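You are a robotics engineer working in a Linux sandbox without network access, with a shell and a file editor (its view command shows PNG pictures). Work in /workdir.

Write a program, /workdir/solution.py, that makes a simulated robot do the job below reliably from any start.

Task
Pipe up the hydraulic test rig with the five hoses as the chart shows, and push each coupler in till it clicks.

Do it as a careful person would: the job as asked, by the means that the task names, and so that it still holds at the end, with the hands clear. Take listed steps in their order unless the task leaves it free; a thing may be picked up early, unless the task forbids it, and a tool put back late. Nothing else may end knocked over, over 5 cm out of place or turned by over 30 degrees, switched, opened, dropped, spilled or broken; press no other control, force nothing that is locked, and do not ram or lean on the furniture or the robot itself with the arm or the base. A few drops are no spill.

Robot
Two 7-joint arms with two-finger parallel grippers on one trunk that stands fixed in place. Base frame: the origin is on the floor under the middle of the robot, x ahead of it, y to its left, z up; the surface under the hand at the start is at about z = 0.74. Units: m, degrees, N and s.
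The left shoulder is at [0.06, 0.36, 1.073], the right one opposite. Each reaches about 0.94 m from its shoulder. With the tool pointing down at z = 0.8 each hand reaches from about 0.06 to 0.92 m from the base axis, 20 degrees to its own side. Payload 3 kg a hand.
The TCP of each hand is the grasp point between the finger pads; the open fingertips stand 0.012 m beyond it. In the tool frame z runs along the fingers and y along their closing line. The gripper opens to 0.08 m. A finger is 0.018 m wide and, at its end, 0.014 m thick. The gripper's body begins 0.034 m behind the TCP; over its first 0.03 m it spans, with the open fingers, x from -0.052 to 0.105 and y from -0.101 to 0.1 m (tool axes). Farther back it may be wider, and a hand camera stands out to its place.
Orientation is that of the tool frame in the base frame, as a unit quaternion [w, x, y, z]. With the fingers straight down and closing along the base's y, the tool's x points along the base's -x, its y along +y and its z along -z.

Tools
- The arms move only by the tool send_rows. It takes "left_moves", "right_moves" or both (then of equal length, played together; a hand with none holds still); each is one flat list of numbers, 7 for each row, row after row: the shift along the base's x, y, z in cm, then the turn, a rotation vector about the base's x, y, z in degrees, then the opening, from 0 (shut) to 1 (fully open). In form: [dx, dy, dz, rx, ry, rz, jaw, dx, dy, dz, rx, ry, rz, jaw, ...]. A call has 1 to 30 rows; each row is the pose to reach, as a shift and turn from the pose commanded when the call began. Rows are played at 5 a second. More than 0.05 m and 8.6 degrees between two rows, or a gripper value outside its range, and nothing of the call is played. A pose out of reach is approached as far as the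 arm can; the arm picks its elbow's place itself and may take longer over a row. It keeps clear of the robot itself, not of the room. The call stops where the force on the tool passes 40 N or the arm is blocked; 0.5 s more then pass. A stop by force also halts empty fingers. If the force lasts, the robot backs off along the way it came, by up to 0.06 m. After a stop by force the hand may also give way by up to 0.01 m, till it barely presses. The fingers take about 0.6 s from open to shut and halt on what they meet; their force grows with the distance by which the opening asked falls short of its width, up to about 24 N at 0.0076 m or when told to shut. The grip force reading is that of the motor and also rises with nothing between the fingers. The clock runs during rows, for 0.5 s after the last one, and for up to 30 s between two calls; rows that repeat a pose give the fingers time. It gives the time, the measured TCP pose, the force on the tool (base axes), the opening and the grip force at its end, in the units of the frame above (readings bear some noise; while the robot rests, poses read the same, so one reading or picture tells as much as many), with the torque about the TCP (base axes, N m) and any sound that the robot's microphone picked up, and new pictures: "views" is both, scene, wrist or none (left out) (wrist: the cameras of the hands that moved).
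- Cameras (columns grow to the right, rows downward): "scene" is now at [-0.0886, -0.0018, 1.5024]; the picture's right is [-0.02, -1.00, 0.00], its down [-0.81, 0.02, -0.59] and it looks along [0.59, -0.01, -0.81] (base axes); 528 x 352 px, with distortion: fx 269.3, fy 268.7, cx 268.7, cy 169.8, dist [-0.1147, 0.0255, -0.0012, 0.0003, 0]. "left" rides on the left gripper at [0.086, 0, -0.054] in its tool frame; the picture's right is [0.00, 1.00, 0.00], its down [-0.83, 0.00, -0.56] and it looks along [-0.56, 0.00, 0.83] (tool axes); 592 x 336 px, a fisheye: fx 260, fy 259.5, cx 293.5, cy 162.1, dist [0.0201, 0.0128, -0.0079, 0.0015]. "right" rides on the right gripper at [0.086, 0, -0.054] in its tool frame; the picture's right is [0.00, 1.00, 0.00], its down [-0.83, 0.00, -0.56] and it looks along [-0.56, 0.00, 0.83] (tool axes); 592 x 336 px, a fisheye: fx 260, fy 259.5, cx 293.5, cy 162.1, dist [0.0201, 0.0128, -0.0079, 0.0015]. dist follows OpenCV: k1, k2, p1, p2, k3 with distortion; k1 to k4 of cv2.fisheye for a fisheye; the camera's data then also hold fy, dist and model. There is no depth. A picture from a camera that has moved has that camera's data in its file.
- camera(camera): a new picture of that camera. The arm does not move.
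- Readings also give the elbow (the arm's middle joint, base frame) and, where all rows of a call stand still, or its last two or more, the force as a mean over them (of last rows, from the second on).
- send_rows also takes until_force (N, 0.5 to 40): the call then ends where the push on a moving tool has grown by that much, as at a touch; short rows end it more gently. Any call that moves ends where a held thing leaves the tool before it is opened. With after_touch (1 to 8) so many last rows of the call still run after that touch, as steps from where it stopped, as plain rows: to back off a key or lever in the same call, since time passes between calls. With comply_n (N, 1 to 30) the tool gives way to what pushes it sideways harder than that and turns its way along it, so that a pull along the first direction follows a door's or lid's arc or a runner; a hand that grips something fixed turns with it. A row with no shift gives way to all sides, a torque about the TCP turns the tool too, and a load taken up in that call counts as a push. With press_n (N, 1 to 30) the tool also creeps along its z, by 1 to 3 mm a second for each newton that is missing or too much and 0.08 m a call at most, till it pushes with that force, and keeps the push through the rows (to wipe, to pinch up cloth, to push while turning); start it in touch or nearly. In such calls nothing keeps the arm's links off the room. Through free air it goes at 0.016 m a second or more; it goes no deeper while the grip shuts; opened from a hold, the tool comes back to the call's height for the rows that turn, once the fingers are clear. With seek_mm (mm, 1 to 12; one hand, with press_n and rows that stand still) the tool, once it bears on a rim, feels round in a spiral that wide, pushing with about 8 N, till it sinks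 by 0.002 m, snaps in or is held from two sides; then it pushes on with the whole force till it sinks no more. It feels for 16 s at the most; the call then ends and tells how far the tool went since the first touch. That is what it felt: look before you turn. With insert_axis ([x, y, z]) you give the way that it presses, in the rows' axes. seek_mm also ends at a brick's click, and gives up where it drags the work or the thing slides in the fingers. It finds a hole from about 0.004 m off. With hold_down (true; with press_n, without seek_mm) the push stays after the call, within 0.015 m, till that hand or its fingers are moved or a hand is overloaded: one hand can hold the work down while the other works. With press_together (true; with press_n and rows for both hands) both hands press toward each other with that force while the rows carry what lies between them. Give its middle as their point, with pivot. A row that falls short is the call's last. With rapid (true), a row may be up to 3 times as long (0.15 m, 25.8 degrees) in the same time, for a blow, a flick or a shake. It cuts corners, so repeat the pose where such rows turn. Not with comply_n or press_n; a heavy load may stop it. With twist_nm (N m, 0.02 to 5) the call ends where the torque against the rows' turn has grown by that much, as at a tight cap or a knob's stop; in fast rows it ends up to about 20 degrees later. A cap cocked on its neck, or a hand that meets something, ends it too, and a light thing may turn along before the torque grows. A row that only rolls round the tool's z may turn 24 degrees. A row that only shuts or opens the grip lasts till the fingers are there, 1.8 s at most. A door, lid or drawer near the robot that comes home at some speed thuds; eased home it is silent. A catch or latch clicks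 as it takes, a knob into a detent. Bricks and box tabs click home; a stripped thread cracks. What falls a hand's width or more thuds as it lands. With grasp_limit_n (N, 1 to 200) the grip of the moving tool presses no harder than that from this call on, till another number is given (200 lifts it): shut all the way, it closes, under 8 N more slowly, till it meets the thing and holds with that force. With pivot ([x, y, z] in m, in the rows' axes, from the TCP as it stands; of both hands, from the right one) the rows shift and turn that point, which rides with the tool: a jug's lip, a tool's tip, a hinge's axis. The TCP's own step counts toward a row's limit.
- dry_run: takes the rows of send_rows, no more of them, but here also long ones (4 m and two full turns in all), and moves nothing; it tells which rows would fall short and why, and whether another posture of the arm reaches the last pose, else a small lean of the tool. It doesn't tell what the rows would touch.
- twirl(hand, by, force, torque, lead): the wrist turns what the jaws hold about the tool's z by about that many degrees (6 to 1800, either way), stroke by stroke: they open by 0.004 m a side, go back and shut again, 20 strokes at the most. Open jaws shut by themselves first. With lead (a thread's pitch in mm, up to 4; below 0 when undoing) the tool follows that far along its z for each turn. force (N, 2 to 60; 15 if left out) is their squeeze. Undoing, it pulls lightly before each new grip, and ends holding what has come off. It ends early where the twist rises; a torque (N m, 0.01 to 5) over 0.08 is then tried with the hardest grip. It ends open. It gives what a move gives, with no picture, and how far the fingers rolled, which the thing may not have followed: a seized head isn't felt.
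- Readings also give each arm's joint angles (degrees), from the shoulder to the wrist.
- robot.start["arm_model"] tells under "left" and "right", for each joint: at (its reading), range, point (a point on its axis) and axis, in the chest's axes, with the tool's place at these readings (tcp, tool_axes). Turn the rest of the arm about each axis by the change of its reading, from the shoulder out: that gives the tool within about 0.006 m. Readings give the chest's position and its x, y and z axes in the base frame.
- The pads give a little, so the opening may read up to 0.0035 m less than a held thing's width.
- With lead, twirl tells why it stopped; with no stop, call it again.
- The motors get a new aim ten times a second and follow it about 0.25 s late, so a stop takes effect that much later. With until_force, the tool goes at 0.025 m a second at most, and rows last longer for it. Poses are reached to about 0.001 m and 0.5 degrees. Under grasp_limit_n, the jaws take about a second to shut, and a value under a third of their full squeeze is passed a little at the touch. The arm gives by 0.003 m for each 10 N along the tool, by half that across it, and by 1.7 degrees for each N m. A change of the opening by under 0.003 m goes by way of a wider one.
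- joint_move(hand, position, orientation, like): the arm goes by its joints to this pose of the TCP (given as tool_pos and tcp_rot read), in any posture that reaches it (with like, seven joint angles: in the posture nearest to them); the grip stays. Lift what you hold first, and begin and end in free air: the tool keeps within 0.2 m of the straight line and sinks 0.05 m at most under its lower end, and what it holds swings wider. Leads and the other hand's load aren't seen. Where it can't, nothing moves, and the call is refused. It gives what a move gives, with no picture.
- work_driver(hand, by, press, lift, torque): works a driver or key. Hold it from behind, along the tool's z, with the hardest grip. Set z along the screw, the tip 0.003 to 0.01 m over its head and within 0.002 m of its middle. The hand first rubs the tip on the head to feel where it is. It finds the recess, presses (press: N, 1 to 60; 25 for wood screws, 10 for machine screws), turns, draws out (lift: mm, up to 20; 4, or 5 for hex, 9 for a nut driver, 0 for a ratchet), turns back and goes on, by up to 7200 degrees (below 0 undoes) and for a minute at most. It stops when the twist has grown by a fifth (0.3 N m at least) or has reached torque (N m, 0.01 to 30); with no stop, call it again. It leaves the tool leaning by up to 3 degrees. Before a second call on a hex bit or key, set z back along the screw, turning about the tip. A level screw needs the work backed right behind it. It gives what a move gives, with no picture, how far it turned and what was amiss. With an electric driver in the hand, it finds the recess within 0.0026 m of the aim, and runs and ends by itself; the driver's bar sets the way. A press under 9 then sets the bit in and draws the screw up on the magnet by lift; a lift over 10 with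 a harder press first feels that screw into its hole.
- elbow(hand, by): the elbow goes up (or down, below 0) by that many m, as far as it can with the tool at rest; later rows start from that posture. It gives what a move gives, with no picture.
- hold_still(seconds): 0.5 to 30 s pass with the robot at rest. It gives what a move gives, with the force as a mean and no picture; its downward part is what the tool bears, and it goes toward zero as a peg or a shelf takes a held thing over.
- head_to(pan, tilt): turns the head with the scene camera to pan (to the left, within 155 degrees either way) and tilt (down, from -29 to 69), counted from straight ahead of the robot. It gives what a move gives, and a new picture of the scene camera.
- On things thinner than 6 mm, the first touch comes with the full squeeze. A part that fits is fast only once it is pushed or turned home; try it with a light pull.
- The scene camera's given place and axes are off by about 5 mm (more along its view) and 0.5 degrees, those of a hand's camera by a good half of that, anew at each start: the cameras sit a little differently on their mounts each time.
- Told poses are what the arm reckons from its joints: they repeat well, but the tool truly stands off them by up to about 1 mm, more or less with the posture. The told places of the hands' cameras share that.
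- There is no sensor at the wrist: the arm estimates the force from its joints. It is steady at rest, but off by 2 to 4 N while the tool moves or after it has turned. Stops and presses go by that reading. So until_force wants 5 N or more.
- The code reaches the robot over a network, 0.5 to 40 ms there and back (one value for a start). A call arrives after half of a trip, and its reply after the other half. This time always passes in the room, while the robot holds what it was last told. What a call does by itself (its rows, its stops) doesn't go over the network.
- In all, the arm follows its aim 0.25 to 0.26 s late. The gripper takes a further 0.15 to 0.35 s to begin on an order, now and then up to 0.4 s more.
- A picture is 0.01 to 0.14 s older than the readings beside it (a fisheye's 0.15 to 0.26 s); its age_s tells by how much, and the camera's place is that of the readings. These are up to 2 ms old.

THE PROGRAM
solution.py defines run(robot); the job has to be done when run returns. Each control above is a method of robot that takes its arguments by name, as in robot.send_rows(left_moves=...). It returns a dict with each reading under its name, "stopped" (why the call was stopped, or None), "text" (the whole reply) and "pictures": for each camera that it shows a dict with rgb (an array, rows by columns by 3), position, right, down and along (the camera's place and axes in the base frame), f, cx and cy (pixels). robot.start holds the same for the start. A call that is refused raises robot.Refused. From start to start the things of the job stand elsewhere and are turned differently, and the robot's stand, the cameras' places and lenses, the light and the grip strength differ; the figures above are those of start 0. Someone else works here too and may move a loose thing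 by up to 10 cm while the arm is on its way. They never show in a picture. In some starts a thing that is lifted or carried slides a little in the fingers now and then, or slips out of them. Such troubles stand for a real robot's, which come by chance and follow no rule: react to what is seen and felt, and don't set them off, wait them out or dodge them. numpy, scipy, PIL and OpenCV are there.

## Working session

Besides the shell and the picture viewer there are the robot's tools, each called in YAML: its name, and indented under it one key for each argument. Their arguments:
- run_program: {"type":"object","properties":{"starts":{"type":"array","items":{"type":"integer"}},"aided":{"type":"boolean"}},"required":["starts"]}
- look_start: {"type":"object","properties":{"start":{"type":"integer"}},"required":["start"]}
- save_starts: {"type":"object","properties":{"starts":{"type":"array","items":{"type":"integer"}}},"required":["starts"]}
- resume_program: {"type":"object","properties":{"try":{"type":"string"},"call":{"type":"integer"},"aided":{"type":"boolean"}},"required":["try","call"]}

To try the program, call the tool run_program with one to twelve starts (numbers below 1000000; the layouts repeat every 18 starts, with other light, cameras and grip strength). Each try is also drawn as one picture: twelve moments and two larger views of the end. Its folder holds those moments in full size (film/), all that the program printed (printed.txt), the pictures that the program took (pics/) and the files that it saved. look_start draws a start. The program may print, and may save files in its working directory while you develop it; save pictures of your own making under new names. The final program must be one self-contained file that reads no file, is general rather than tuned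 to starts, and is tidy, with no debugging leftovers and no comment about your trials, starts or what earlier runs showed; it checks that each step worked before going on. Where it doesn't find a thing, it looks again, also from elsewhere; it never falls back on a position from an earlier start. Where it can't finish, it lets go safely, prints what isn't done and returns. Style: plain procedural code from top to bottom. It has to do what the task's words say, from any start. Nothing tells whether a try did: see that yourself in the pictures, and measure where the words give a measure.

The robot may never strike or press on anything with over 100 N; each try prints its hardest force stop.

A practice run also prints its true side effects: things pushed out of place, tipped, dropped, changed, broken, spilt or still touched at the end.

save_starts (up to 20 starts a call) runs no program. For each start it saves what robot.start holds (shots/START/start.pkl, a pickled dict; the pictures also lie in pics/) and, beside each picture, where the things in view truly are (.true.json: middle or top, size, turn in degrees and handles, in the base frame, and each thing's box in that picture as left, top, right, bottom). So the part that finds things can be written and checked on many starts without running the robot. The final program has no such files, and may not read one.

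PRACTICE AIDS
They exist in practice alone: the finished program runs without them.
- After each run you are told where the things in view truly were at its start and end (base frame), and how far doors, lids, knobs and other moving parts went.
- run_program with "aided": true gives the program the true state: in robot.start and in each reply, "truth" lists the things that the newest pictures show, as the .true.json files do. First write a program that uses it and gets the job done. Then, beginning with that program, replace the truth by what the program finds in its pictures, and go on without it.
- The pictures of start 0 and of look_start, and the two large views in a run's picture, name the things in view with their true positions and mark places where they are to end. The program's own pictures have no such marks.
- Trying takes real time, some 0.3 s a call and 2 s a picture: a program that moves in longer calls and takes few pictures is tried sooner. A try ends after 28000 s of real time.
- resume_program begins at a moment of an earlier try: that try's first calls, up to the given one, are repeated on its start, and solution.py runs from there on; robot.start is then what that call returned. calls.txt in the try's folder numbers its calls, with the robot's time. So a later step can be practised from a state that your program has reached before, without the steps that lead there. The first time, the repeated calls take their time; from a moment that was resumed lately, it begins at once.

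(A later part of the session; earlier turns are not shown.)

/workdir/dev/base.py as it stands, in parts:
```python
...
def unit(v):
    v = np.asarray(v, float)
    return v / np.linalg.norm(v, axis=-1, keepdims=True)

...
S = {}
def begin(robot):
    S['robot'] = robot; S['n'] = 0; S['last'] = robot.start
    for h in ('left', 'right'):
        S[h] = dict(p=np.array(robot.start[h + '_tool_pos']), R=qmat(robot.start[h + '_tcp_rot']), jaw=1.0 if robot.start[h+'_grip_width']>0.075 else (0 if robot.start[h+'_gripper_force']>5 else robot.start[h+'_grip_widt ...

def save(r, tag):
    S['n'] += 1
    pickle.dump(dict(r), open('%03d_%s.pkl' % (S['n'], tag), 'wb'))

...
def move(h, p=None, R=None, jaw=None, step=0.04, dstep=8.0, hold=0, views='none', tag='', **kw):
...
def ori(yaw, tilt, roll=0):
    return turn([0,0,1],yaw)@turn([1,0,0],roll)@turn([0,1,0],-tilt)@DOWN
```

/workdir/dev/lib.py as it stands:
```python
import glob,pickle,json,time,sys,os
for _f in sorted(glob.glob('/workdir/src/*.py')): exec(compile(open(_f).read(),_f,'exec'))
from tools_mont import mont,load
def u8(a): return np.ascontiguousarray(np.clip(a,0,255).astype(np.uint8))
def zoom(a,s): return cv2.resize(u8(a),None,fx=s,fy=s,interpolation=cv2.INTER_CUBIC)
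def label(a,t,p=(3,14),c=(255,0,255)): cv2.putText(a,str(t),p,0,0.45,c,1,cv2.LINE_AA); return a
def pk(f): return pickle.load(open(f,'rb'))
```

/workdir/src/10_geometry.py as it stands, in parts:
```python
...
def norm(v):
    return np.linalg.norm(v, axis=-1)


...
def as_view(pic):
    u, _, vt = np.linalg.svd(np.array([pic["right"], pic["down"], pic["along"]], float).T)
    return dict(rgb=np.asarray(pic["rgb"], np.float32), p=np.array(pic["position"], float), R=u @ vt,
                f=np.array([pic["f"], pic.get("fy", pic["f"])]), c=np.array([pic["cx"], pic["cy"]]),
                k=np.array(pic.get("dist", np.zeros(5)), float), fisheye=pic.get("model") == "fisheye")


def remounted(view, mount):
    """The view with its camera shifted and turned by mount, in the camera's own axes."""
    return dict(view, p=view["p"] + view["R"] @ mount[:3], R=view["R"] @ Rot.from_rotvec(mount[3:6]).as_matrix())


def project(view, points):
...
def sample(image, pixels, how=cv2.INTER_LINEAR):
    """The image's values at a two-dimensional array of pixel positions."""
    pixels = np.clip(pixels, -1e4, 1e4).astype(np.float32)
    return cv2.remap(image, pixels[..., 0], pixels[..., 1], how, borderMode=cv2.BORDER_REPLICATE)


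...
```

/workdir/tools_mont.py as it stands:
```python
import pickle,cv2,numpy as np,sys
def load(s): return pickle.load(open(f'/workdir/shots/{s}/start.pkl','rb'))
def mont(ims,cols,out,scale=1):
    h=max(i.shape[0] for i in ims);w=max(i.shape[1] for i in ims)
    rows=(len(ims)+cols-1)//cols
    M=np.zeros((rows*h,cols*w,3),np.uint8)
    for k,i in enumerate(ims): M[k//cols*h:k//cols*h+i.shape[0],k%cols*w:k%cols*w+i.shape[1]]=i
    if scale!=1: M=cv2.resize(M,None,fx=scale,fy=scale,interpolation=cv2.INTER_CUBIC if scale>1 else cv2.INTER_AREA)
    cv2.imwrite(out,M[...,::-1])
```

View /workdir/tmp/a.png

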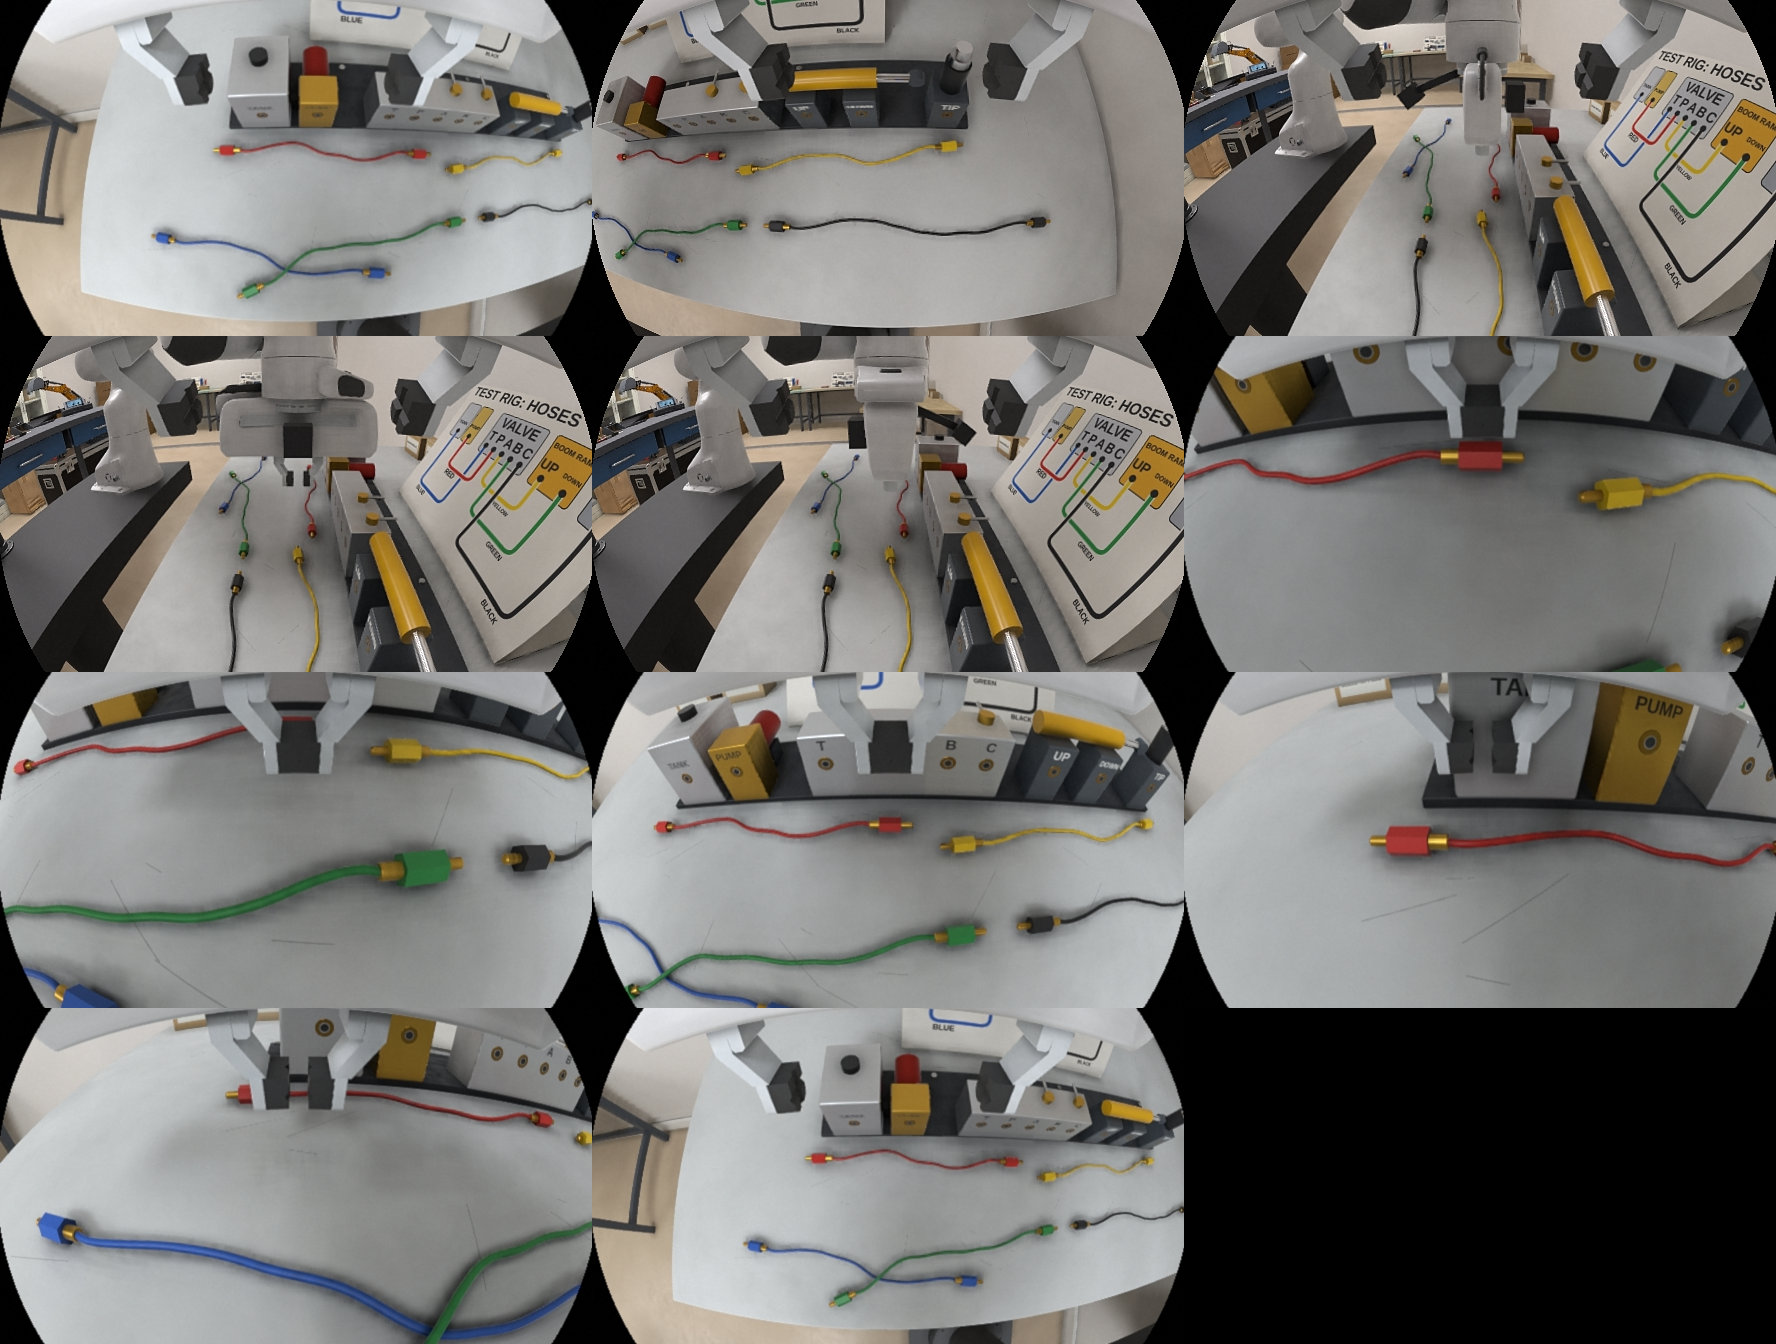

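```bash
cd /workdir; cat > dev/t2.py <<'E'
from lib import *
HB=np.array([(-.019,.019,-.102,.102,-.105,-.034),(-.052,-.019,-.02,.02,-.086,-.043),(.076,.116,-.014,.014,-.083,-.046),(.019,.09,-.005,.005,-.10,-.066),(-.045,.045,-.045,.045,-.16,-.1)])
def qm(q): return Rot.from_quat([q[1],q[2],q[3],q[0]]).as_matrix()
def wire(im,v,boxes,p,R,s):
    for b in boxes:
        c=np.array([[b[i],b[2+j],b[4+k]] for i in(0,1) for j in(0,1) for k in (0,1)])@R.T+p
        for i in range(8):
            for j in (1,2,4):
                if not i&j:
                    px=(project(v,np.linspace(c[i],c[i|j],20))+.5)*s-.5
                    cv2.polylines(im,[(px*16).astype(np.int32)],False,(255,0,255),1,cv2.LINE_AA,4)
if __name__=='__main__':
    ims=[]
    for f in sorted(glob.glob('runs/006*/*hand.pkl'))+['runs/004_start0/018_hand.pkl']:
        d=pk(f);v=as_view(d['pictures']['right']);s=4
        im=zoom(255*(v['rgb']/255)**.6,s);wire(im,v,HB,np.array(d['left_tool_pos']),qm(d['left_tcp_rot']),s)
        ims.append(im[::-1,::-1][:660,(760 if '006' in f[:9] else 520):][:,:860])
    mont(ims,2,'tmp/a.png')
E
python3 dev/t2.py
```

```text
(no output)
```

View /workdir/tmp/a.png

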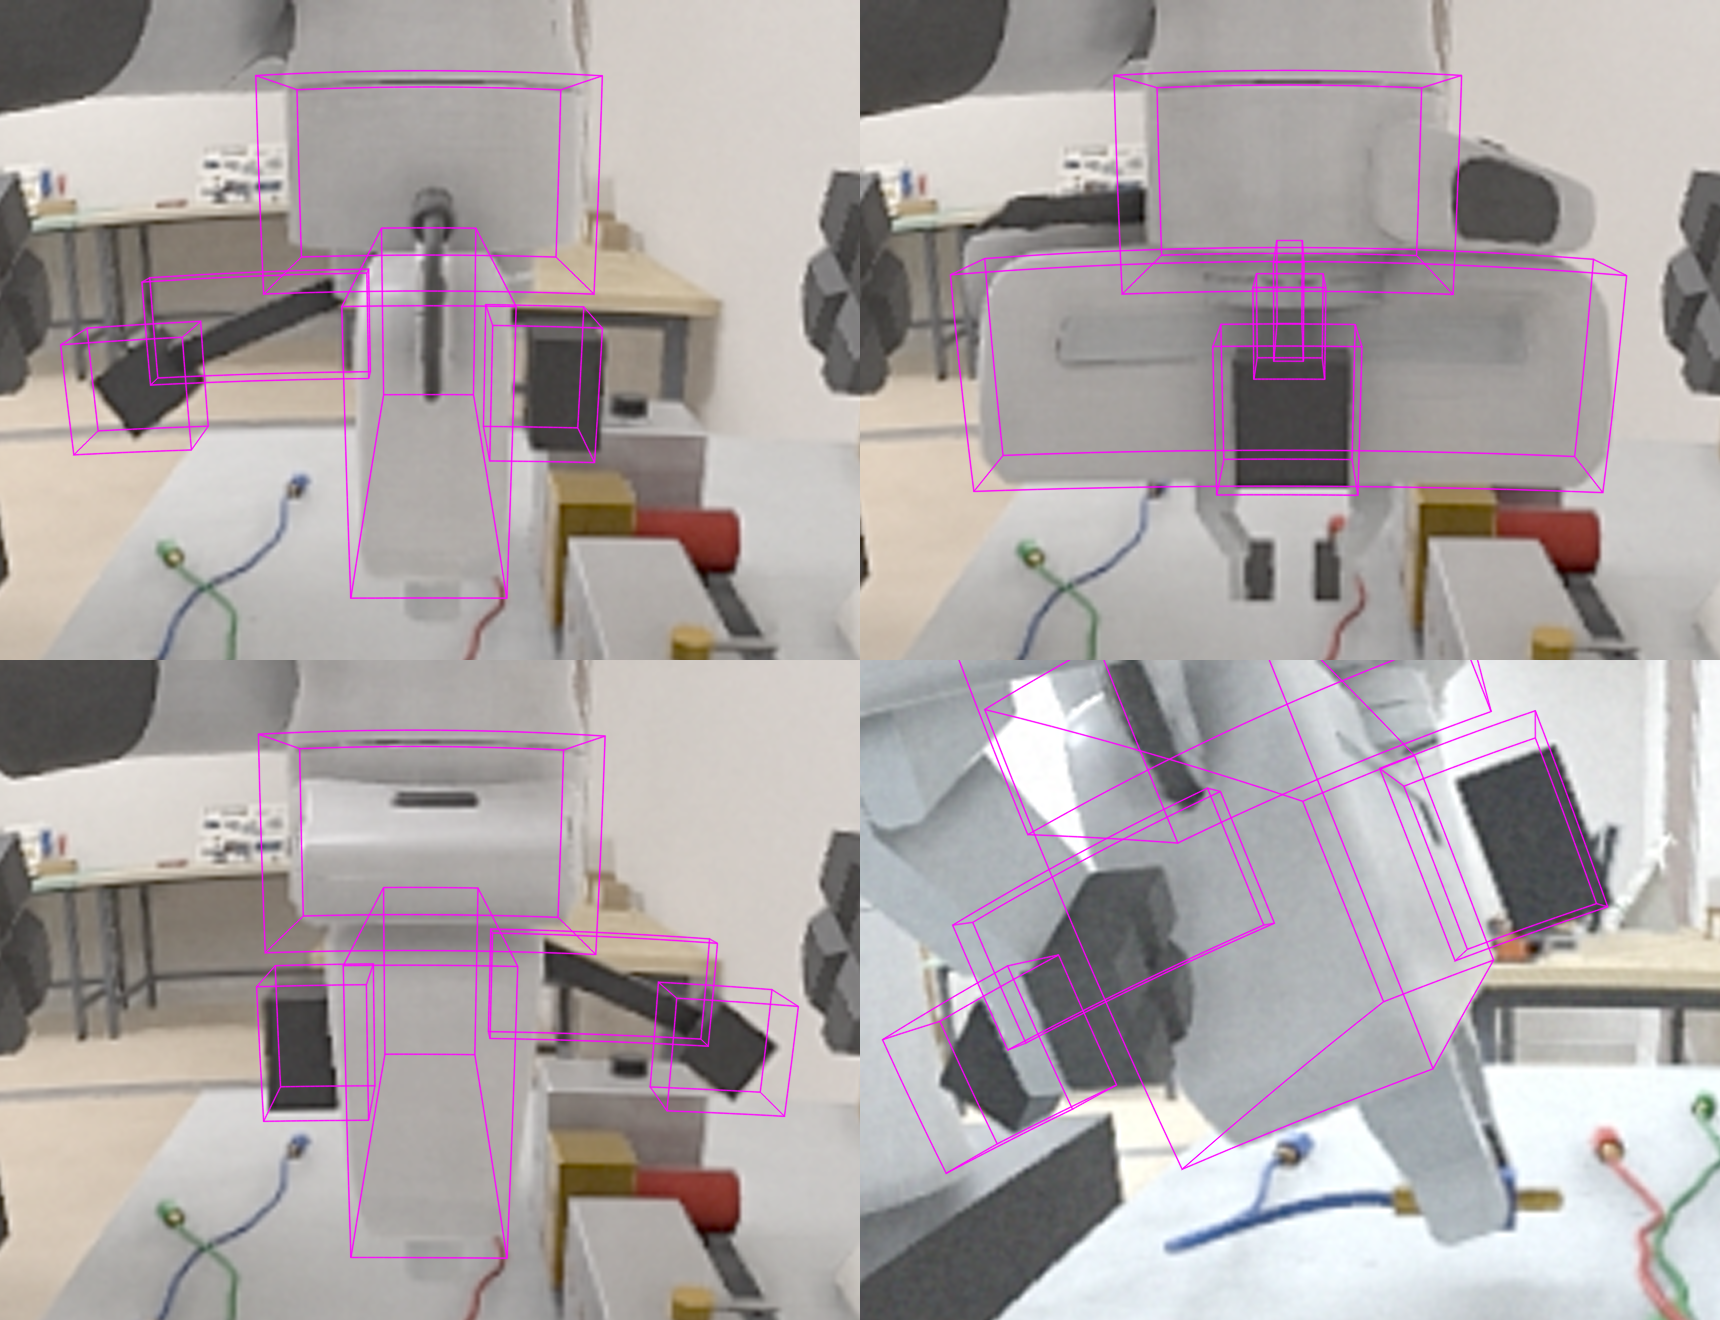

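```bash
cd /workdir; cat > dev/t3.py <<'E'
from lib import *
def qm(q): return Rot.from_quat([q[1],q[2],q[3],q[0]]).as_matrix()
st=load(0); M=st['arm_model']['left']; chest=np.array(st['chest position'])
at=np.array(M['at']);P=np.array(M['point'])+chest;A=unit(M['axis']);tcp=np.array(M['tcp'])+chest;T=np.array(M['tool_axes']).T;lim=np.array(M['range'])
def fk(q):
    R=np.eye(3);t=np.zeros(3);ps=[];ax=[]
    for i in range(7):
        ps.append(R@P[i]+t);ax.append(R@A[i])
        r=cv2.Rodrigues(A[i]*np.radians(q[i]-at[i]))[0]
        t=t+R@(P[i]-r@P[i]);R=R@r
    return R@tcp+t,R@T,np.array(ps),np.array(ax)
def track(q,p1,R1,w=np.ones(7),k=0,home=None):
    p0,R0,_,_=fk(q);rv=Rot.from_matrix(R1@R0.T).as_rotvec()
    n=max(1,int(np.ceil(max(norm(p1-p0)/.04,np.degrees(norm(rv))/8))))*2
    for i in range(1,n+1):
        p=p0+(p1-p0)*i/n;R=Rot.from_rotvec(rv*i/n).as_matrix()@R0
        for it in range(3):
            c,C,ps,ax=fk(q);J=np.c_[np.cross(ax,c-ps),ax].T
            e=np.r_[p-c,Rot.from_matrix(R@C.T).as_rotvec()]
            Ji=(w[:,None]*J.T)@np.linalg.inv(J@(w[:,None]*J.T)+1e-5*np.eye(6))
            q=q+np.degrees(Ji@e)
            if k and it==0: q=q+k*(np.eye(7)-Ji@J)@(home-q)
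    return q
for run in ('003','004'):
  D=[pk(f) for f in sorted(glob.glob(f'runs/{run}*/*.pkl'))]
  for a,b in zip(D,D[1:]):
    q0=np.array(a['left_joint angles']);q1=np.array(b['left_joint angles'])
    if abs(q0-q1).max()<3: continue
    q=track(q0,np.array(b['left_tool_pos']),qm(b['left_tcp_rot']))
    print(q1,(q1-q).round(0),(1e3*norm(fk(q1)[0]-b['left_tool_pos'])).round(1))
E
python3 -c "
import numpy as np; np.set_printoptions(suppress=True,linewidth=200)
import sys; sys.path.insert(0,'dev'); exec(open('dev/t3.py').read())"; echo "np.set_printoptions(suppress=True,linewidth=200)" >> dev/lib.py
cat > dev/e5.py <<'E'

def tr(r,c): print([(t['centre'],t.get('tilt')) for t in r['truth'] if t['name']==c+' hose coupler'])
def look(h,tag):
    r=S['robot'].camera(camera=h); r=dict(S['last'],**r); save(r,tag); return r
def run(robot):
    begin(robot)
    move('left',[0.50,0.121,0.86],R=ori(0,22),jaw=0)
    move('left',[0.520,0.121,0.78],hold=1); 
    r=move('left',[0.520,0.121,0.755],step=0.002,until_force=5,tag='touch'); print(r['left_joint angles'])
    move('left',S['left']['p']+[0,0,-0.001],hold=2,tag='press')
    move('left',S['left']['p']+[-0.03,0,0],step=0.008,hold=1,tag='drag'); tr(look('left','drag'),'red')
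    move('left',S['left']['p']+[-0.04,0,0],step=0.008,hold=1,tag='drag'); tr(look('left','drag'),'red')
    move('left',S['left']['p']+[0,0,0.1],hold=1)
    move('left',[0.518,0.368,0.86],R=ori(0,22),hold=1)
    move('left',[0.518,0.368,0.77],step=0.01,until_force=8,hold=1)
    r=move('left',[0.518,0.368,0.75],step=0.002,until_force=5,tag='touch'); print(r['left_joint angles'])
    move('left',S['left']['p']+[0,0,-0.001],hold=2,tag='press'); tr(look('left','rake'),'red')
    r=move('left',S['left']['p']+[-0.08,0,0],step=0.01,hold=1,tag='rake'); print(r['left_joint angles']); tr(look('left','rake'),'red')
    move('left',[0.48,0.30,1.0],R=ori(0,-22),jaw=1,hold=2); look('left','over')
    for tilt in (20,15,10):
        move('right',[0.50,-0.219,0.84],R=ori(0,tilt),jaw=0.17)
        move('right',[0.52,-0.219,0.796],R=ori(0,tilt),jaw=0.17,hold=1)
        r=move('right',[0.56,-0.219,0.796],step=0.003,until_force=5,tag='tip %d'%tilt); print(r['right_joint angles'])
        move('right',[0.52,-0.219,0.796],step=0.01)
    for tilt in (8,0):
        move('right',[0.51,-0.114,0.796],R=ori(0,tilt),jaw=0.17,hold=1)
        r=move('right',[0.56,-0.114,0.796],step=0.003,until_force=5,tag='down %d'%tilt); print(r['right_joint angles'])
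        move('right',[0.51,-0.114,0.796],step=0.01)
E
cat dev/base.py dev/e5.py > solution.py
```

```text
[  6.7 -10.    5.2 155.8   1.4  34.3  10.7] [-0. -0.  0.  0. -0. -0. -0.] 0.3
[ 16.1   0.9  17.5 142.9  -0.4  36.3  34. ] [ 0.  0. -0.  0.  0.  0. -0.] 0.3
[ 40.6  15.3  -5.9 141.8 -56.4  11.7  89.7] [ 8. -0. -8.  1.  4. -2. -2.] 0.4
[ 36.3  10.7 -15.4 149.7 -71.7   4.6  92.6] [-0. -0.  0. -0. -0.  0.  0.] 0.7
[  26.4    9.6  -25.3  150.4 -103.7   -3.8  106.5] [-1. -0.  1. -0. -0.  0.  0.] 0.9
[   5.    16.7   -3.   143.4 -115.1   -0.1  117.5] [-12.  -1.  11.   2.   7.   3. -10.] 0.8
[  5.3  -2.9  46.3 162.4   6.5  19.7 -44.7] [-3. -0.  3.  0.  1. -0. -0.] 0.5
[ 15.8  13.7  25.7 159.1 -34.4  10.3 -15.3] [ 3. -1. -3.  0.  3. -1. -2.] 0.4
[ 26.7  20.9  12.5 155.5 -46.9   5.9  -4.9] [ 0. -0. -0.  0.  0. -0. -0.] 0.3
[-32.6 -38.2  15.6 148.7  10.3  68.8 -23.9] [ 4.  1. -4.  0. -3. -1.  2.] 0.3
[  9.9  -1.4  10.1 155.  -10.2  24.3  69.2] [-0.  0.  0.  0.  0. -0. -0.] 0.3
[ 13.4  -0.8   9.  155.3   4.7  21.1 -21.8] [-0.  0.  0.  0.  0. -0. -0.] 0.9
[ 57.6  20.7 -29.2 144.2 -43.4   0.6  74.8] [-0. -0.  0.  0.  0.  0. -0.] 0.8
[ 67.8  19.1 -25.9 135.9 -40.   31.3  75.1] [ 0.  0. -0.  0.  0. -0.  0.] 0.4
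[ 45.3  20.3 -17.9 148.2 -40.3 -19.3  75.3] [ 1.  0. -1. -0. -1.  0.  1.] 0.9
[ 15.9  14.6  22.  134.8 -10.5  32.2  91.2] [ 1. -0. -1.  0.  1. -0. -0.] 0.5
[  4.2  21.1  37.  129.1 -21.9  35.8  12.1] [-1.  0.  1. -0. -1.  0.  0.] 0.7
[ 37.9  28.    5.2 123.9 -51.6  20.3  89.9] [ 1. -0. -1.  0.  1. -0. -0.] 0.3
[ 44.5  42.   12.2  98.8 -44.4  35.6  88.6] [-1.  0.  1. -0. -1.  0.  1.] 0.5
[ 22.1 -16.9  21.  156.    9.4  40.3  35.2] [ 1.  0. -1.  0. -1. -0.  1.] 0.9
[  53.     6.3    4.   157.4   92.6   11.1 -126.5] [-2.  0.  2. -0. -0. -0.  0.] 0.5
[  53.2   18.5    1.9  150.3  113.7   12.6 -149.8] [-0.  0.  0. -0.  0. -0. -0.] 0.5
[  53.8   20.7    0.9  149.1  116.8   13.3 -153.2] [ 0. -0.  0.  0. -0.  0.  0.] 0.4
[  51.5    9.4    4.9  156.    98.1   10.9 -132.4] [ 0.  0. -0.  0.  0.  0.  0.] 0.5
[  70.5   26.3  -25.3  133.6  157.8   -9.5 -109.9] [  0.  -0.   3.   1. -12.   0.  14.] 1.0
[  50.6   30.9  -12.1  122.4  151.6  -13.5 -112.3] [-0. -0.  1.  0. -3. -0.  3.] 0.4
```

run_program:
  starts: [4]
  aided: true

```text
start 4: the program ran to its end; ended at 53 s after 36 calls; force stops 0; side effects: none; picture: runs/007_start4/film.png
truly, at the start (base frame, m): blue hose middle [0.379, 0.343, 0.744]; blue hose coupler middle [0.4, 0.492, 0.746], turned 7.0 degrees; blue hose coupler middle [0.356, 0.195, 0.746], turned 138.0 degrees; red hose middle [0.525, 0.261, 0.744]; red hose coupler middle [0.528, 0.401, 0.746], turned 42.0 degrees; red hose coupler middle [0.523, 0.121, 0.746], turned 55.0 degrees; yellow hose middle [0.517, -0.086, 0.744]; yellow hose coupler middle [0.5, 0.058, 0.746], turned 67.0 degrees; yellow hose coupler middle [0.534, -0.23, 0.746], turned 58.0 degrees; green hose middle [0.391, 0.222, 0.744]; green hose coupler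 middle [0.335, 0.364, 0.747], turned -55.0 degrees; green hose coupler middle [0.419, 0.07, 0.746], turned 26.0 degrees; black hose middle [0.424, -0.178, 0.744]; black hose coupler middle [0.422, 0.002, 0.746], turned 63.0 degrees; black hose coupler middle [0.426, -0.358, 0.746], turned 96.0 degrees; hose chart middle [0.816, 0.067, 0.873], turned -92.0 degrees
truly, at the end (base frame, m): blue hose middle [0.379, 0.343, 0.744]; blue hose coupler middle [0.4, 0.492, 0.746], turned 7.0 degrees; blue hose coupler middle [0.356, 0.195, 0.746], turned 138.0 degrees; red hose middle [0.489, 0.271, 0.744]; red hose coupler middle [0.438, 0.401, 0.746], turned 113.0 degrees; red hose coupler middle [0.522, 0.134, 0.746], turned 103.0 degrees; yellow hose middle [0.517, -0.086, 0.744]; yellow hose coupler middle [0.5, 0.058, 0.746], turned 67.0 degrees; yellow hose coupler middle [0.534, -0.23, 0.746], turned 58.0 degrees; green hose middle [0.391, 0.222, 0.744]; green hose coupler middle [0.335, 0.364, 0.747], turned -55.0 degrees; green hose coupler middle [0.419, 0.07, 0.746], turned 26.0 degrees; black hose middle [0.424, -0.178, 0.744]; black hose coupler middle [0.422, 0.002, 0.746], turned 63.0 degrees; black hose coupler middle [0.426, -0.358, 0.746], turned 96.0 degrees; hose chart middle [0.816, 0.067, 0.873], turned -92.0 degrees
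.04, -0.43, -0.4] w 0.0798 0.0  []
 t 29.6 right [0.5001, -0.2193, 0.8394] F [0.6, -0.3, 0.6] T [-0.12, 0.22, 0.01] w 0.0134 0.0  []
 t 30.7 right [0.5199, -0.2184, 0.7958] F [0.1, 0.7, -1.2] T [-0.24, 0.01, 0.06] w 0.0134 0.0  []
tip 20 t 32.9 right [0.5382, -0.2182, 0.7974] F [-4.5, -0.2, 0.6] T [0.03, -0.26, -0.22] w 0.0134 0.1 stopped in row 9 (right hand): the force on the tool changed by as much as was asked; the  []
[35.0, 26.8, -27.0, 138.7, -67.3, -8.2, 80.9]
 t 33.8 right [0.5201, -0.2201, 0.7941] F [1.0, 0.2, 1.0] T [0.07, 0.15, -0.19] w 0.0134 0.1  []
 t 34.8 right [0.4998, -0.22, 0.8386] F [2.6, -2.3, 0.7] T [0.3, 0.33, -0.04] w 0.0134 0.1  []
 t 35.9 right [0.519, -0.2202, 0.7941] F [-0.8, -1.1, 0.5] T [0.14, 0.02, -0.01] w 0.0134 0.1  []
tip 15 t 37.7 right [0.532, -0.2199, 0.7944] F [0.0, -2.2, -0.2] T [0.34, -0.08, 0.04] w 0.0134 0.0 stopped in row 6 (right hand): the force on the tool changed by as much as was asked; the  []
[12.5, 23.1, -2.8, 141.2, -50.4, 2.2, 60.3]
 t 38.6 right [0.5202, -0.2185, 0.7962] F [1.7, -0.6, 0.8] T [0.23, 0.16, -0.06] w 0.0134 0.0  []
 t 39.5 right [0.5003, -0.2187, 0.8394] F [1.0, -0.9, -0.3] T [0.17, 0.04, -0.06] w 0.0134 0.0  []
 t 40.6 right [0.52, -0.2188, 0.7958] F [1.6, 1.5, 1.9] T [-0.16, 0.22, -0.05] w 0.0134 0.1  []
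tip 10 t 42.0 right [0.5278, -0.2187, 0.796] F [-1.3, 0.3, -1.4] T [-0.03, -0.2, 0.04] w 0.0134 0.0 stopped in row 5 (right hand): the force on the tool changed by as much as was asked; the  []
[2.5, 22.2, 8.7, 141.8, -38.4, 7.8, 48.0]
 t 42.7 right [0.5202, -0.2196, 0.796] F [-0.6, -1.2, -3.5] T [0.2, -0.15, 0.05] w 0.0134 0.1  []
 t 44.2 right [0.5094, -0.1139, 0.7965] F [-0.4, -2.0, 0.1] T [0.19, -0.11, -0.05] w 0.0134 0.0  []
down 8 t 47.8 right [0.5494, -0.1138, 0.7965] F [-1.1, 0.0, -2.1] T [-0.01, -0.2, 0.02] w 0.0134 0.0 stopped in row 15 (right hand): the force on the tool changed by as much as was asked; the []
[11.0, 28.1, 13.0, 129.7, -32.0, 17.9, 52.3]
 t 49.1 right [0.5106, -0.1149, 0.7959] F [0.3, 1.5, -2.0] T [-0.07, -0.03, 0.08] w 0.0134 0.1  []
 t 50.2 right [0.5102, -0.1141, 0.7958] F [0.6, 1.1, -2.5] T [-0.04, 0.13, 0.11] w 0.0134 0.1  []
down 0 t 52.3 right [0.5272, -0.1144, 0.7959] F [0.3, -0.7, 0.5] T [0.14, -0.1, -0.09] w 0.0134 0.1 stopped in row 8 (right hand): the force on the tool changed by as much as was asked; the  []
[4.6, 27.7, 20.7, 130.3, -22.5, 24.9, 43.6]
 t 53.2 right [0.5101, -0.1141, 0.796] F [1.7, 1.1, 0.5] T [-0.01, 0.18, -0.16] w 0.0134 0.1  []
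```

```bash
cd /workdir; grep -v -E '^(left_|right_|chest|head)[^j]' runs/007*/printed.txt | cut -c1-200 | head -12; cat > vp.py <<'E'
import pickle,glob,sys
from tools_mont import *
fs=[f for n in sys.argv[4:] for f in sorted(glob.glob('/workdir/runs/%03d_*/%s.pkl'%(int(sys.argv[1]),n)))]
ims=[]
for f in fs:
    k,p=list(pickle.load(open(f,'rb'))['pictures'].items())[0]
    i=np.ascontiguousarray(p['rgb'] if k=='scene' else p['rgb'][::-1,::-1]); cv2.putText(i,f.split('/')[-1][:-4],(3,12),0,0.45,(255,0,255),1); ims.append(i)
mont(ims,int(sys.argv[2]),'/workdir/tmp/a.png',float(sys.argv[3]))
E
python3 vp.py 7 3 1 '*'
```

```text
 t 2.7 left [0.4998, 0.1206, 0.86] F [0.9, 1.6, 0.4] T [-0.07, 0.04, 0.14] w 0.0 29.2  []
 t 4.0 left [0.5202, 0.1215, 0.7796] F [1.4, 0.4, 0.9] T [0.04, 0.16, 0.11] w 0.0 29.4  []
touch t 6.4 left [0.52, 0.1215, 0.7666] F [-0.7, 0.6, 0.5] T [-0.18, 0.07, 0.06] w 0.0 29.1 stopped in row 9 (left hand): the force on the tool changed by as much as was asked; the c []
[8.7, 31.3, 12.4, 129.4, -95.3, 13.1, 111.0]
press t 7.5 left [0.5201, 0.1215, 0.7666] F [-0.9, 1.0, 2.9] T [-0.21, 0.03, 0.07] w 0.0 29.7  []
drag t 9.0 left [0.4904, 0.121, 0.7655] F [0.9, 0.4, -0.9] T [-0.08, 0.01, -0.05] w 0.0 29.6  []
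[([0.528, 0.401, 0.746], 90), ([0.521, 0.121, 0.746], 90)]
drag t 10.7 left [0.4502, 0.1213, 0.7652] F [1.1, 0.7, -0.7] T [-0.19, 0.07, -0.05] w 0.0 29.4  []
[([0.528, 0.401, 0.746], 90), ([0.521, 0.121, 0.746], 90)]
 t 12.0 left [0.4499, 0.1209, 0.8658] F [-0.8, 0.8, -1.3] T [-0.23, -0.18, -0.05] w 0.0 29.7  []
 t 14.2 left [0.518, 0.3675, 0.8602] F [-0.6, 0.1, -0.9] T [-0.18, -0.11, -0.08] w 0.0 29.5  []
 t 18.5 left [0.5182, 0.3676, 0.7699] F [0.8, 0.7, 0.9] T [0.06, 0.23, 0.13] w 0.0 29.6  []
```

View /workdir/tmp/a.png

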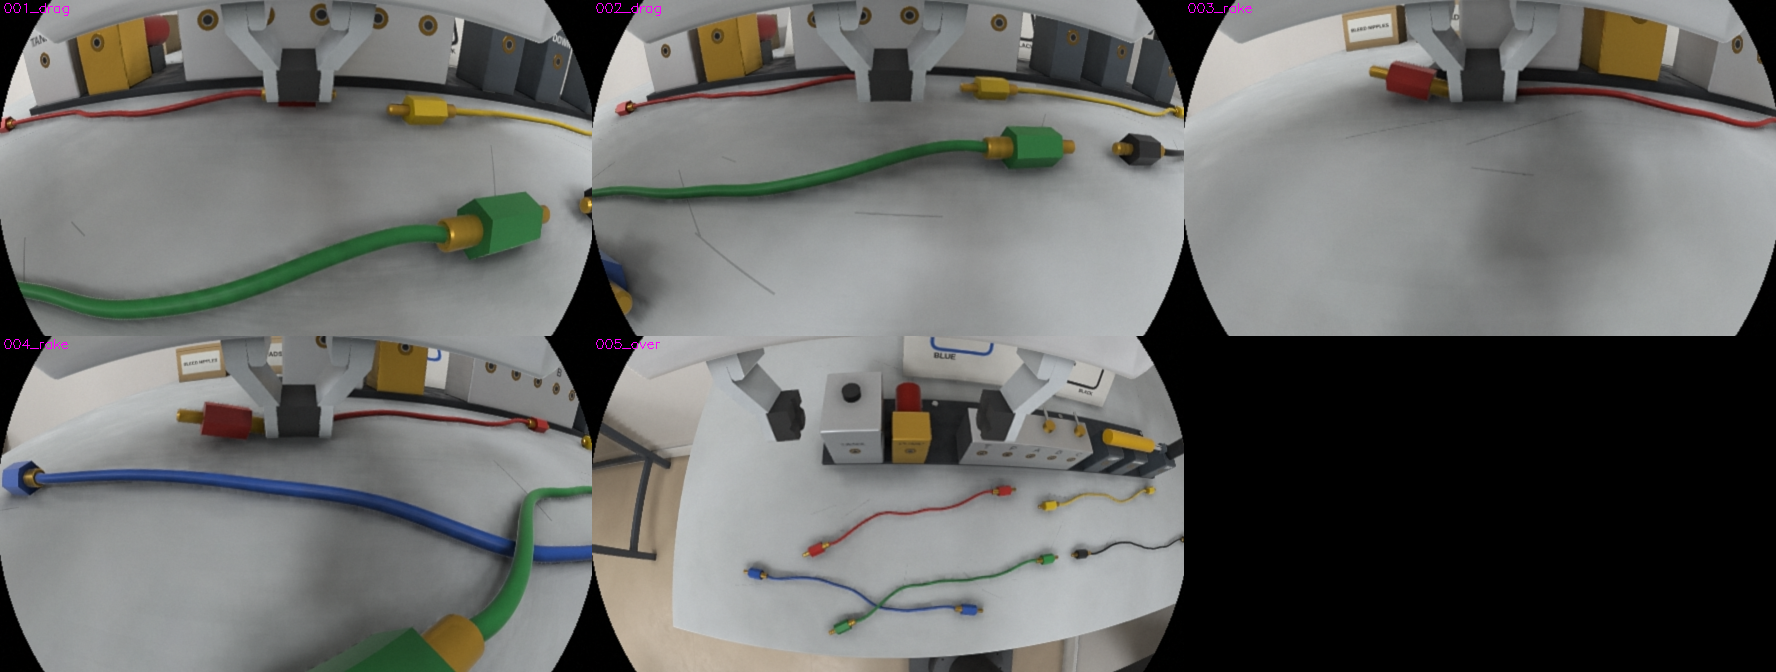

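```bash
cd /workdir; sed -n 13,20p runs/007*/printed.txt | cut -c1-150; cat > dev/t4.py <<'E'
from lib import *
def qm(q): return Rot.from_quat([q[1],q[2],q[3],q[0]]).as_matrix()
ims=[]
def rect(d,h,side):
    v=as_view(d['pictures'][h]);p=np.array(d[h+'_tool_pos']);R=qm(d[h+'_tcp_rot']);w=d[h+'_grip_width']
    y,z=np.meshgrid(np.arange(-.010,.03,.0002),np.arange(-.03,.02,.0002))
    im=zoom(255*(np.clip(sample(v['rgb'],project(v,np.stack([0*y+.009,side*(y+w/2),z],-1)@R.T+p),cv2.INTER_CUBIC),0,255)/255)**.7,1)
    im[::25,::3]=(255,0,255);im[::3,::25]=(255,0,255)
    return im
D=[(load(s),h) for s in range(20) for h in HANDS]
for d,h in D[:8]: ims+=[rect(d,h,1),rect(d,h,-1)]
for f in ['runs/004_start0/013_c.pkl','runs/004_start0/016_lift.pkl','runs/007_start4/002_drag.pkl','runs/007_start4/005_over.pkl']: ims+=[rect(pk(f),'left',1),rect(pk(f),'left',-1)]
ims+=[u8(np.mean([rect(d,h,s) for d,h in D],0)) for s in (1,-1)]
mont(ims,9,'tmp/a.png')
for d,h in D[:4]:
    v=as_view(d['pictures'][h]);p=np.array(d[h+'_tool_pos']);R=qm(d[h+'_tcp_rot']);print((v['p']-p)@R,(R.T@v['R']).T.round(4).tolist())
E
python3 dev/t4.py
```

```text
touch t 21.2 left [0.5184, 0.3676, 0.755] F [-0.1, -0.1, 1.9] T [-0.12, -0.06, -0.06] w 0.0 30.0 stopped in row 11 (left hand): the force on the tool 
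[-50.9, 37.5, 36.7, 135.8, -123.2, 15.0, 97.4]
press t 22.3 left [0.5184, 0.3676, 0.7547] F [0.4, 0.1, 3.1] T [-0.07, -0.04, -0.01] w 0.0 29.9  []
[([0.529, 0.401, 0.749], 107), ([0.521, 0.121, 0.746], 90)]
rake t 24.8 left [0.4382, 0.3668, 0.7548] F [3.2, 1.0, 1.4] T [-0.13, 0.11, -0.3] w 0.0 29.6  []
[-71.8, 39.8, 50.6, 149.5, -133.5, 24.6, 99.2]
[([0.44, 0.399, 0.749], 106), ([0.522, 0.133, 0.746], 90)]
 t 27.3 left [0.4792, 0.2996, 0.9994] F [-4.0, -1.2, -0.4] T [0.04, -0.43, -0.4] w 0.0798 0.0  []
[ 0.0861  0.     -0.0537] [[0.001, 1.0, -0.0018], [-0.8277, -0.0001, -0.5612], [-0.5612, 0.0021, 0.8277]]
[ 0.08649863  0.000773   -0.054     ] [[-0.0007, 1.0, -0.0018], [-0.8275, -0.0016, -0.5615], [-0.5615, 0.0011, 0.8275]]
[ 0.086  -0.0003 -0.0538] [[0.0007, 1.0, 0.0005], [-0.8284, 0.0009, -0.5602], [-0.5602, -0.0, 0.8284]]
[ 0.0855 -0.0007 -0.0542] [[0.0004, 1.0, 0.0013], [-0.828, 0.001, -0.5607], [-0.5607, -0.0008, 0.828]]
```

View /workdir/tmp/a.png

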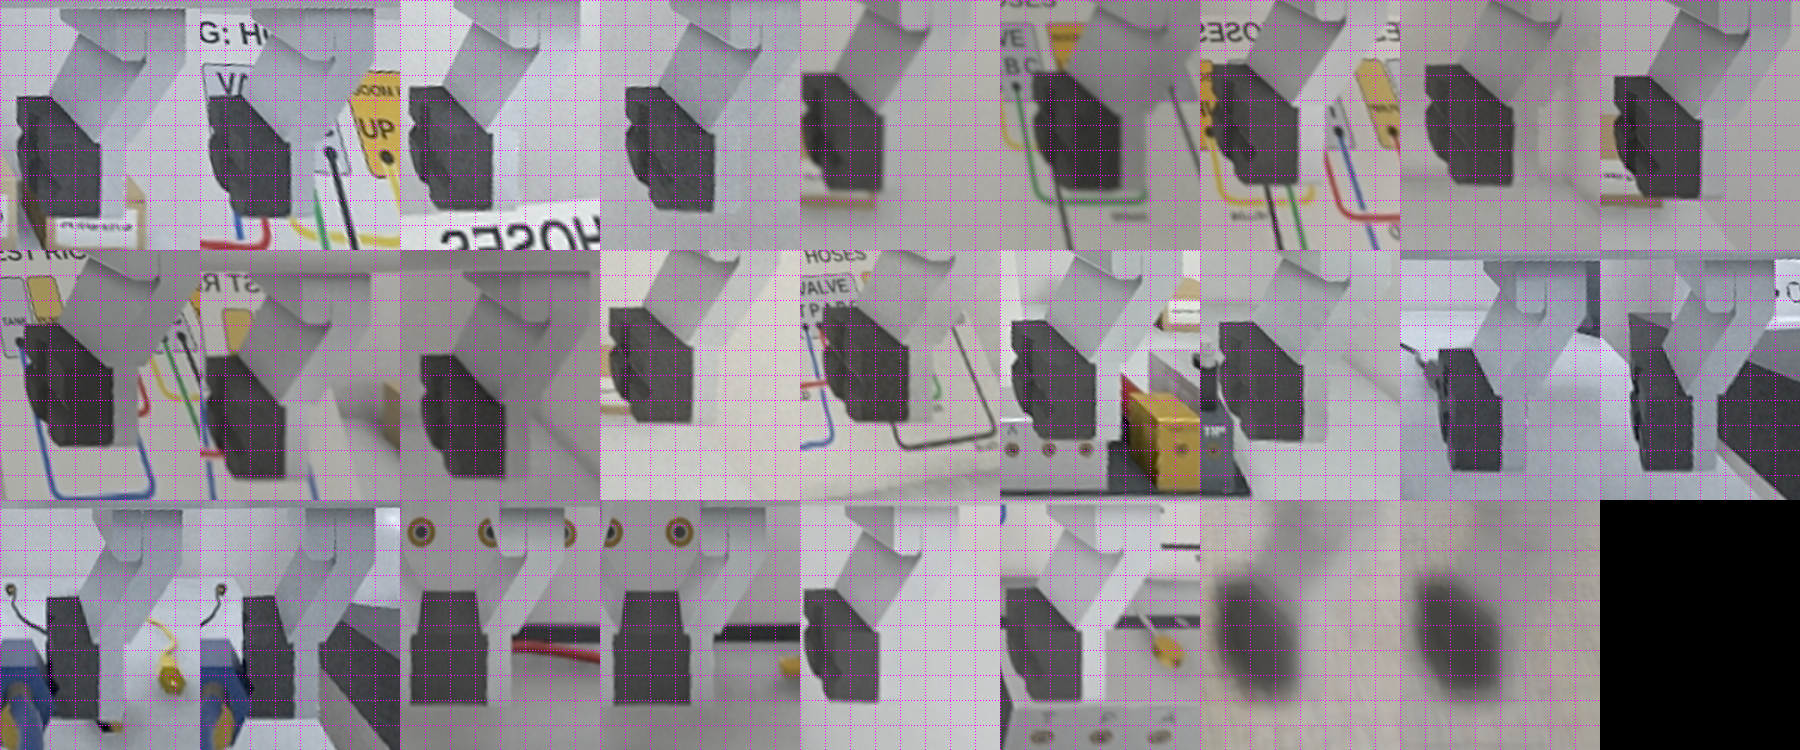

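```bash
cd /workdir; cat > dev/t5.py <<'E'
from lib import *
def qm(q): return Rot.from_quat([q[1],q[2],q[3],q[0]]).as_matrix()
V=[];rel=[]
for f in sorted(glob.glob('runs/00[3-7]*/*.pkl')):
    d=pk(f)
    for h in HANDS:
        if h in d['pictures']:
            v=as_view(d['pictures'][h]);p=np.array(d[h+'_tool_pos']);R=qm(d[h+'_tcp_rot']);rel.append(np.r_[(v['p']-p)@R,(R.T@v['R'])[:,2]])
print(np.median(rel,0),np.std(rel,0))
cp=np.median(rel,0)[:3]*[1,0,1];al=unit(np.median(rel,0)[3:]*[1,0,1]);cR=np.c_[Y,np.cross(al,Y),al]
for s in range(20):
    d=load(s)
    for h in HANDS: V.append((dict(as_view(d['pictures'][h]),p=cp,R=cR),d[h+'_grip_width']))
for f in ['runs/004_start0/013_c.pkl','runs/003_start0/009_c.pkl','runs/007_start4/002_drag.pkl','runs/007_start4/005_over.pkl']:
    d=pk(f);V.append((dict(as_view(d['pictures']['left']),p=cp,R=cR),d['left_grip_width']))
def edges(w,g):
    zb,yo,zt,ys=g;P=[];N=[];x=.0088
    for s in (1,-1):
        for a,b,n in [((x,.0015,zb),(x,.006,zb),(0,0,1)),((x,yo,zt+.003),(x,yo,zb-.002),(0,1,0)),((x-.002,ys,zt),(-x+.002,ys,zt),(0,1,0)),((-x,.001,zt),(-x,.0055,zt),(0,0,-1))]:
            P.append((np.linspace(a,b,8)+[0,w/2,0])*[1,s,1]);N.append(np.tile(np.array(n)*[1,s,1],(8,1)))
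    return np.array(P),np.array(N)
def measure(v,w,g):
    P,N=edges(w,g);px=project(v,P);t=unit(np.gradient(px,axis=1));n=np.stack([-t[...,1],t[...,0]],-1);n*=np.sign(((project(v,P+N*1e-3)-px)*n).sum(-1))[...,None]
    P=P.reshape(-1,3);n=n.reshape(-1,2);gray=cv2.GaussianBlur(v['rgb'].mean(-1),(0,0),.8)
    G=np.array(list(itertools.product(np.arange(-.011,.0111,.0006),np.arange(-.011,.0111,.0006),np.arange(-.012,.0121,.0015))))
    q=project(v,P-(G@v['R'].T)[:,None]);sc=np.clip(sample(gray,q+2.5*n)-sample(gray,q-2.5*n),-20,60).mean(1);k=sc.argmax()
    o=np.arange(-3,3.01,.1);L=q[k][:,None]+o[:,None]*n[:,None];gr=sample(gray,L+n[:,None],cv2.INTER_CUBIC)-sample(gray,L-n[:,None],cv2.INTER_CUBIC)
    return L[np.arange(len(L)),gr.argmax(1)],n*(gr.max(1)>15)[:,None],G[k]
g=np.array([.0115,.008,-.0055,.0075])
M=[measure(v,w,g) for v,w in V]
def fit(i,g):
    v,w=V[i];px,n,t=M[i];P=edges(w,g)[0].reshape(-1,3)
    return least_squares(lambda m:np.r_[((project(remounted(v,m),P)-px)*n).sum(1)/.5,m/np.repeat([.003,.005],3)],np.r_[t,0,0,0],loss='soft_l1',x_scale=1e-3)
def cost(g): return np.concatenate([np.sign(f.fun)*np.sqrt(np.sqrt(1+f.fun**2)-1) for f in [fit(i,g/1e3) for i in range(40)]])
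g=least_squares(cost,g*1e3,diff_step=1e-2,max_nfev=6).x/1e3;print(g)
F=[fit(i,g) for i in range(len(V))]
for i in (0,40,41,8,42,43,1,9): print(i,(F[i].x*1e3).round(2),np.sqrt(np.mean(F[i].fun**2)).round(2))
A=np.array([f.x for f in F[:40]])*1e3;print(A.mean(0),A.std(0),abs(A).max(0),np.round([np.sqrt(np.mean(f.fun**2)) for f in F],2))
E
python3 dev/t5.py
```

```text
[ 0.08635532  0.00015202 -0.05370751 -0.56157335  0.00026714  0.82742552] [0.00032518 0.00028244 0.00032103 0.0011746  0.00124771 0.00079855]
[ 0.01641073  0.01268898 -0.00022353  0.01117538]
0 [-1.17 -3.38 -4.71 -1.18  3.18  0.12] 1.18
40 [-0.12 -3.8  -9.71  8.25 -7.47 -4.25] 1.46
41 [-0.84 -1.08 -9.82 32.73  0.5   0.41] 1.48
8 [ 0.05 -6.68 -8.82 -0.39  2.37  0.72] 0.58
42 [  0.35  -7.05 -51.36  77.18   0.19  -0.07] 11.51
43 [ 0.27 -6.71 -8.66 -1.18  0.93  1.  ] 0.6
1 [ 3.06 -3.14 -0.75  1.24  0.76  0.73] 0.38
9 [-0.71 -5.57  3.72  0.9  -0.39  0.52] 0.53
[ 0.42943258 -4.76945982 -0.65492906  2.53689207 -0.87704742  1.28199075] [2.06854874 1.62377202 4.07451655 7.866579   8.629174   5.04532936] [ 7.10995969  8.27735899  9.13827014 39.02186515 50.33432273 29.12959792] [ 1.18  0.38  4.86  0.52  0.49  0.47  1.34  0.48  0.58  0.53  0.68  0.78  0.44  0.52  0.52  0.68  0.89  4.06  0.57  1.35  0.57  0.76  0.49  0.56  2.11  2.06  1.98  1.96  0.52  1.    7.92  0.88  0.73
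  0.46  2.14  0.4   0.39  0.44  0.41  0.52  1.46  1.48 11.51  0.6 ]
```

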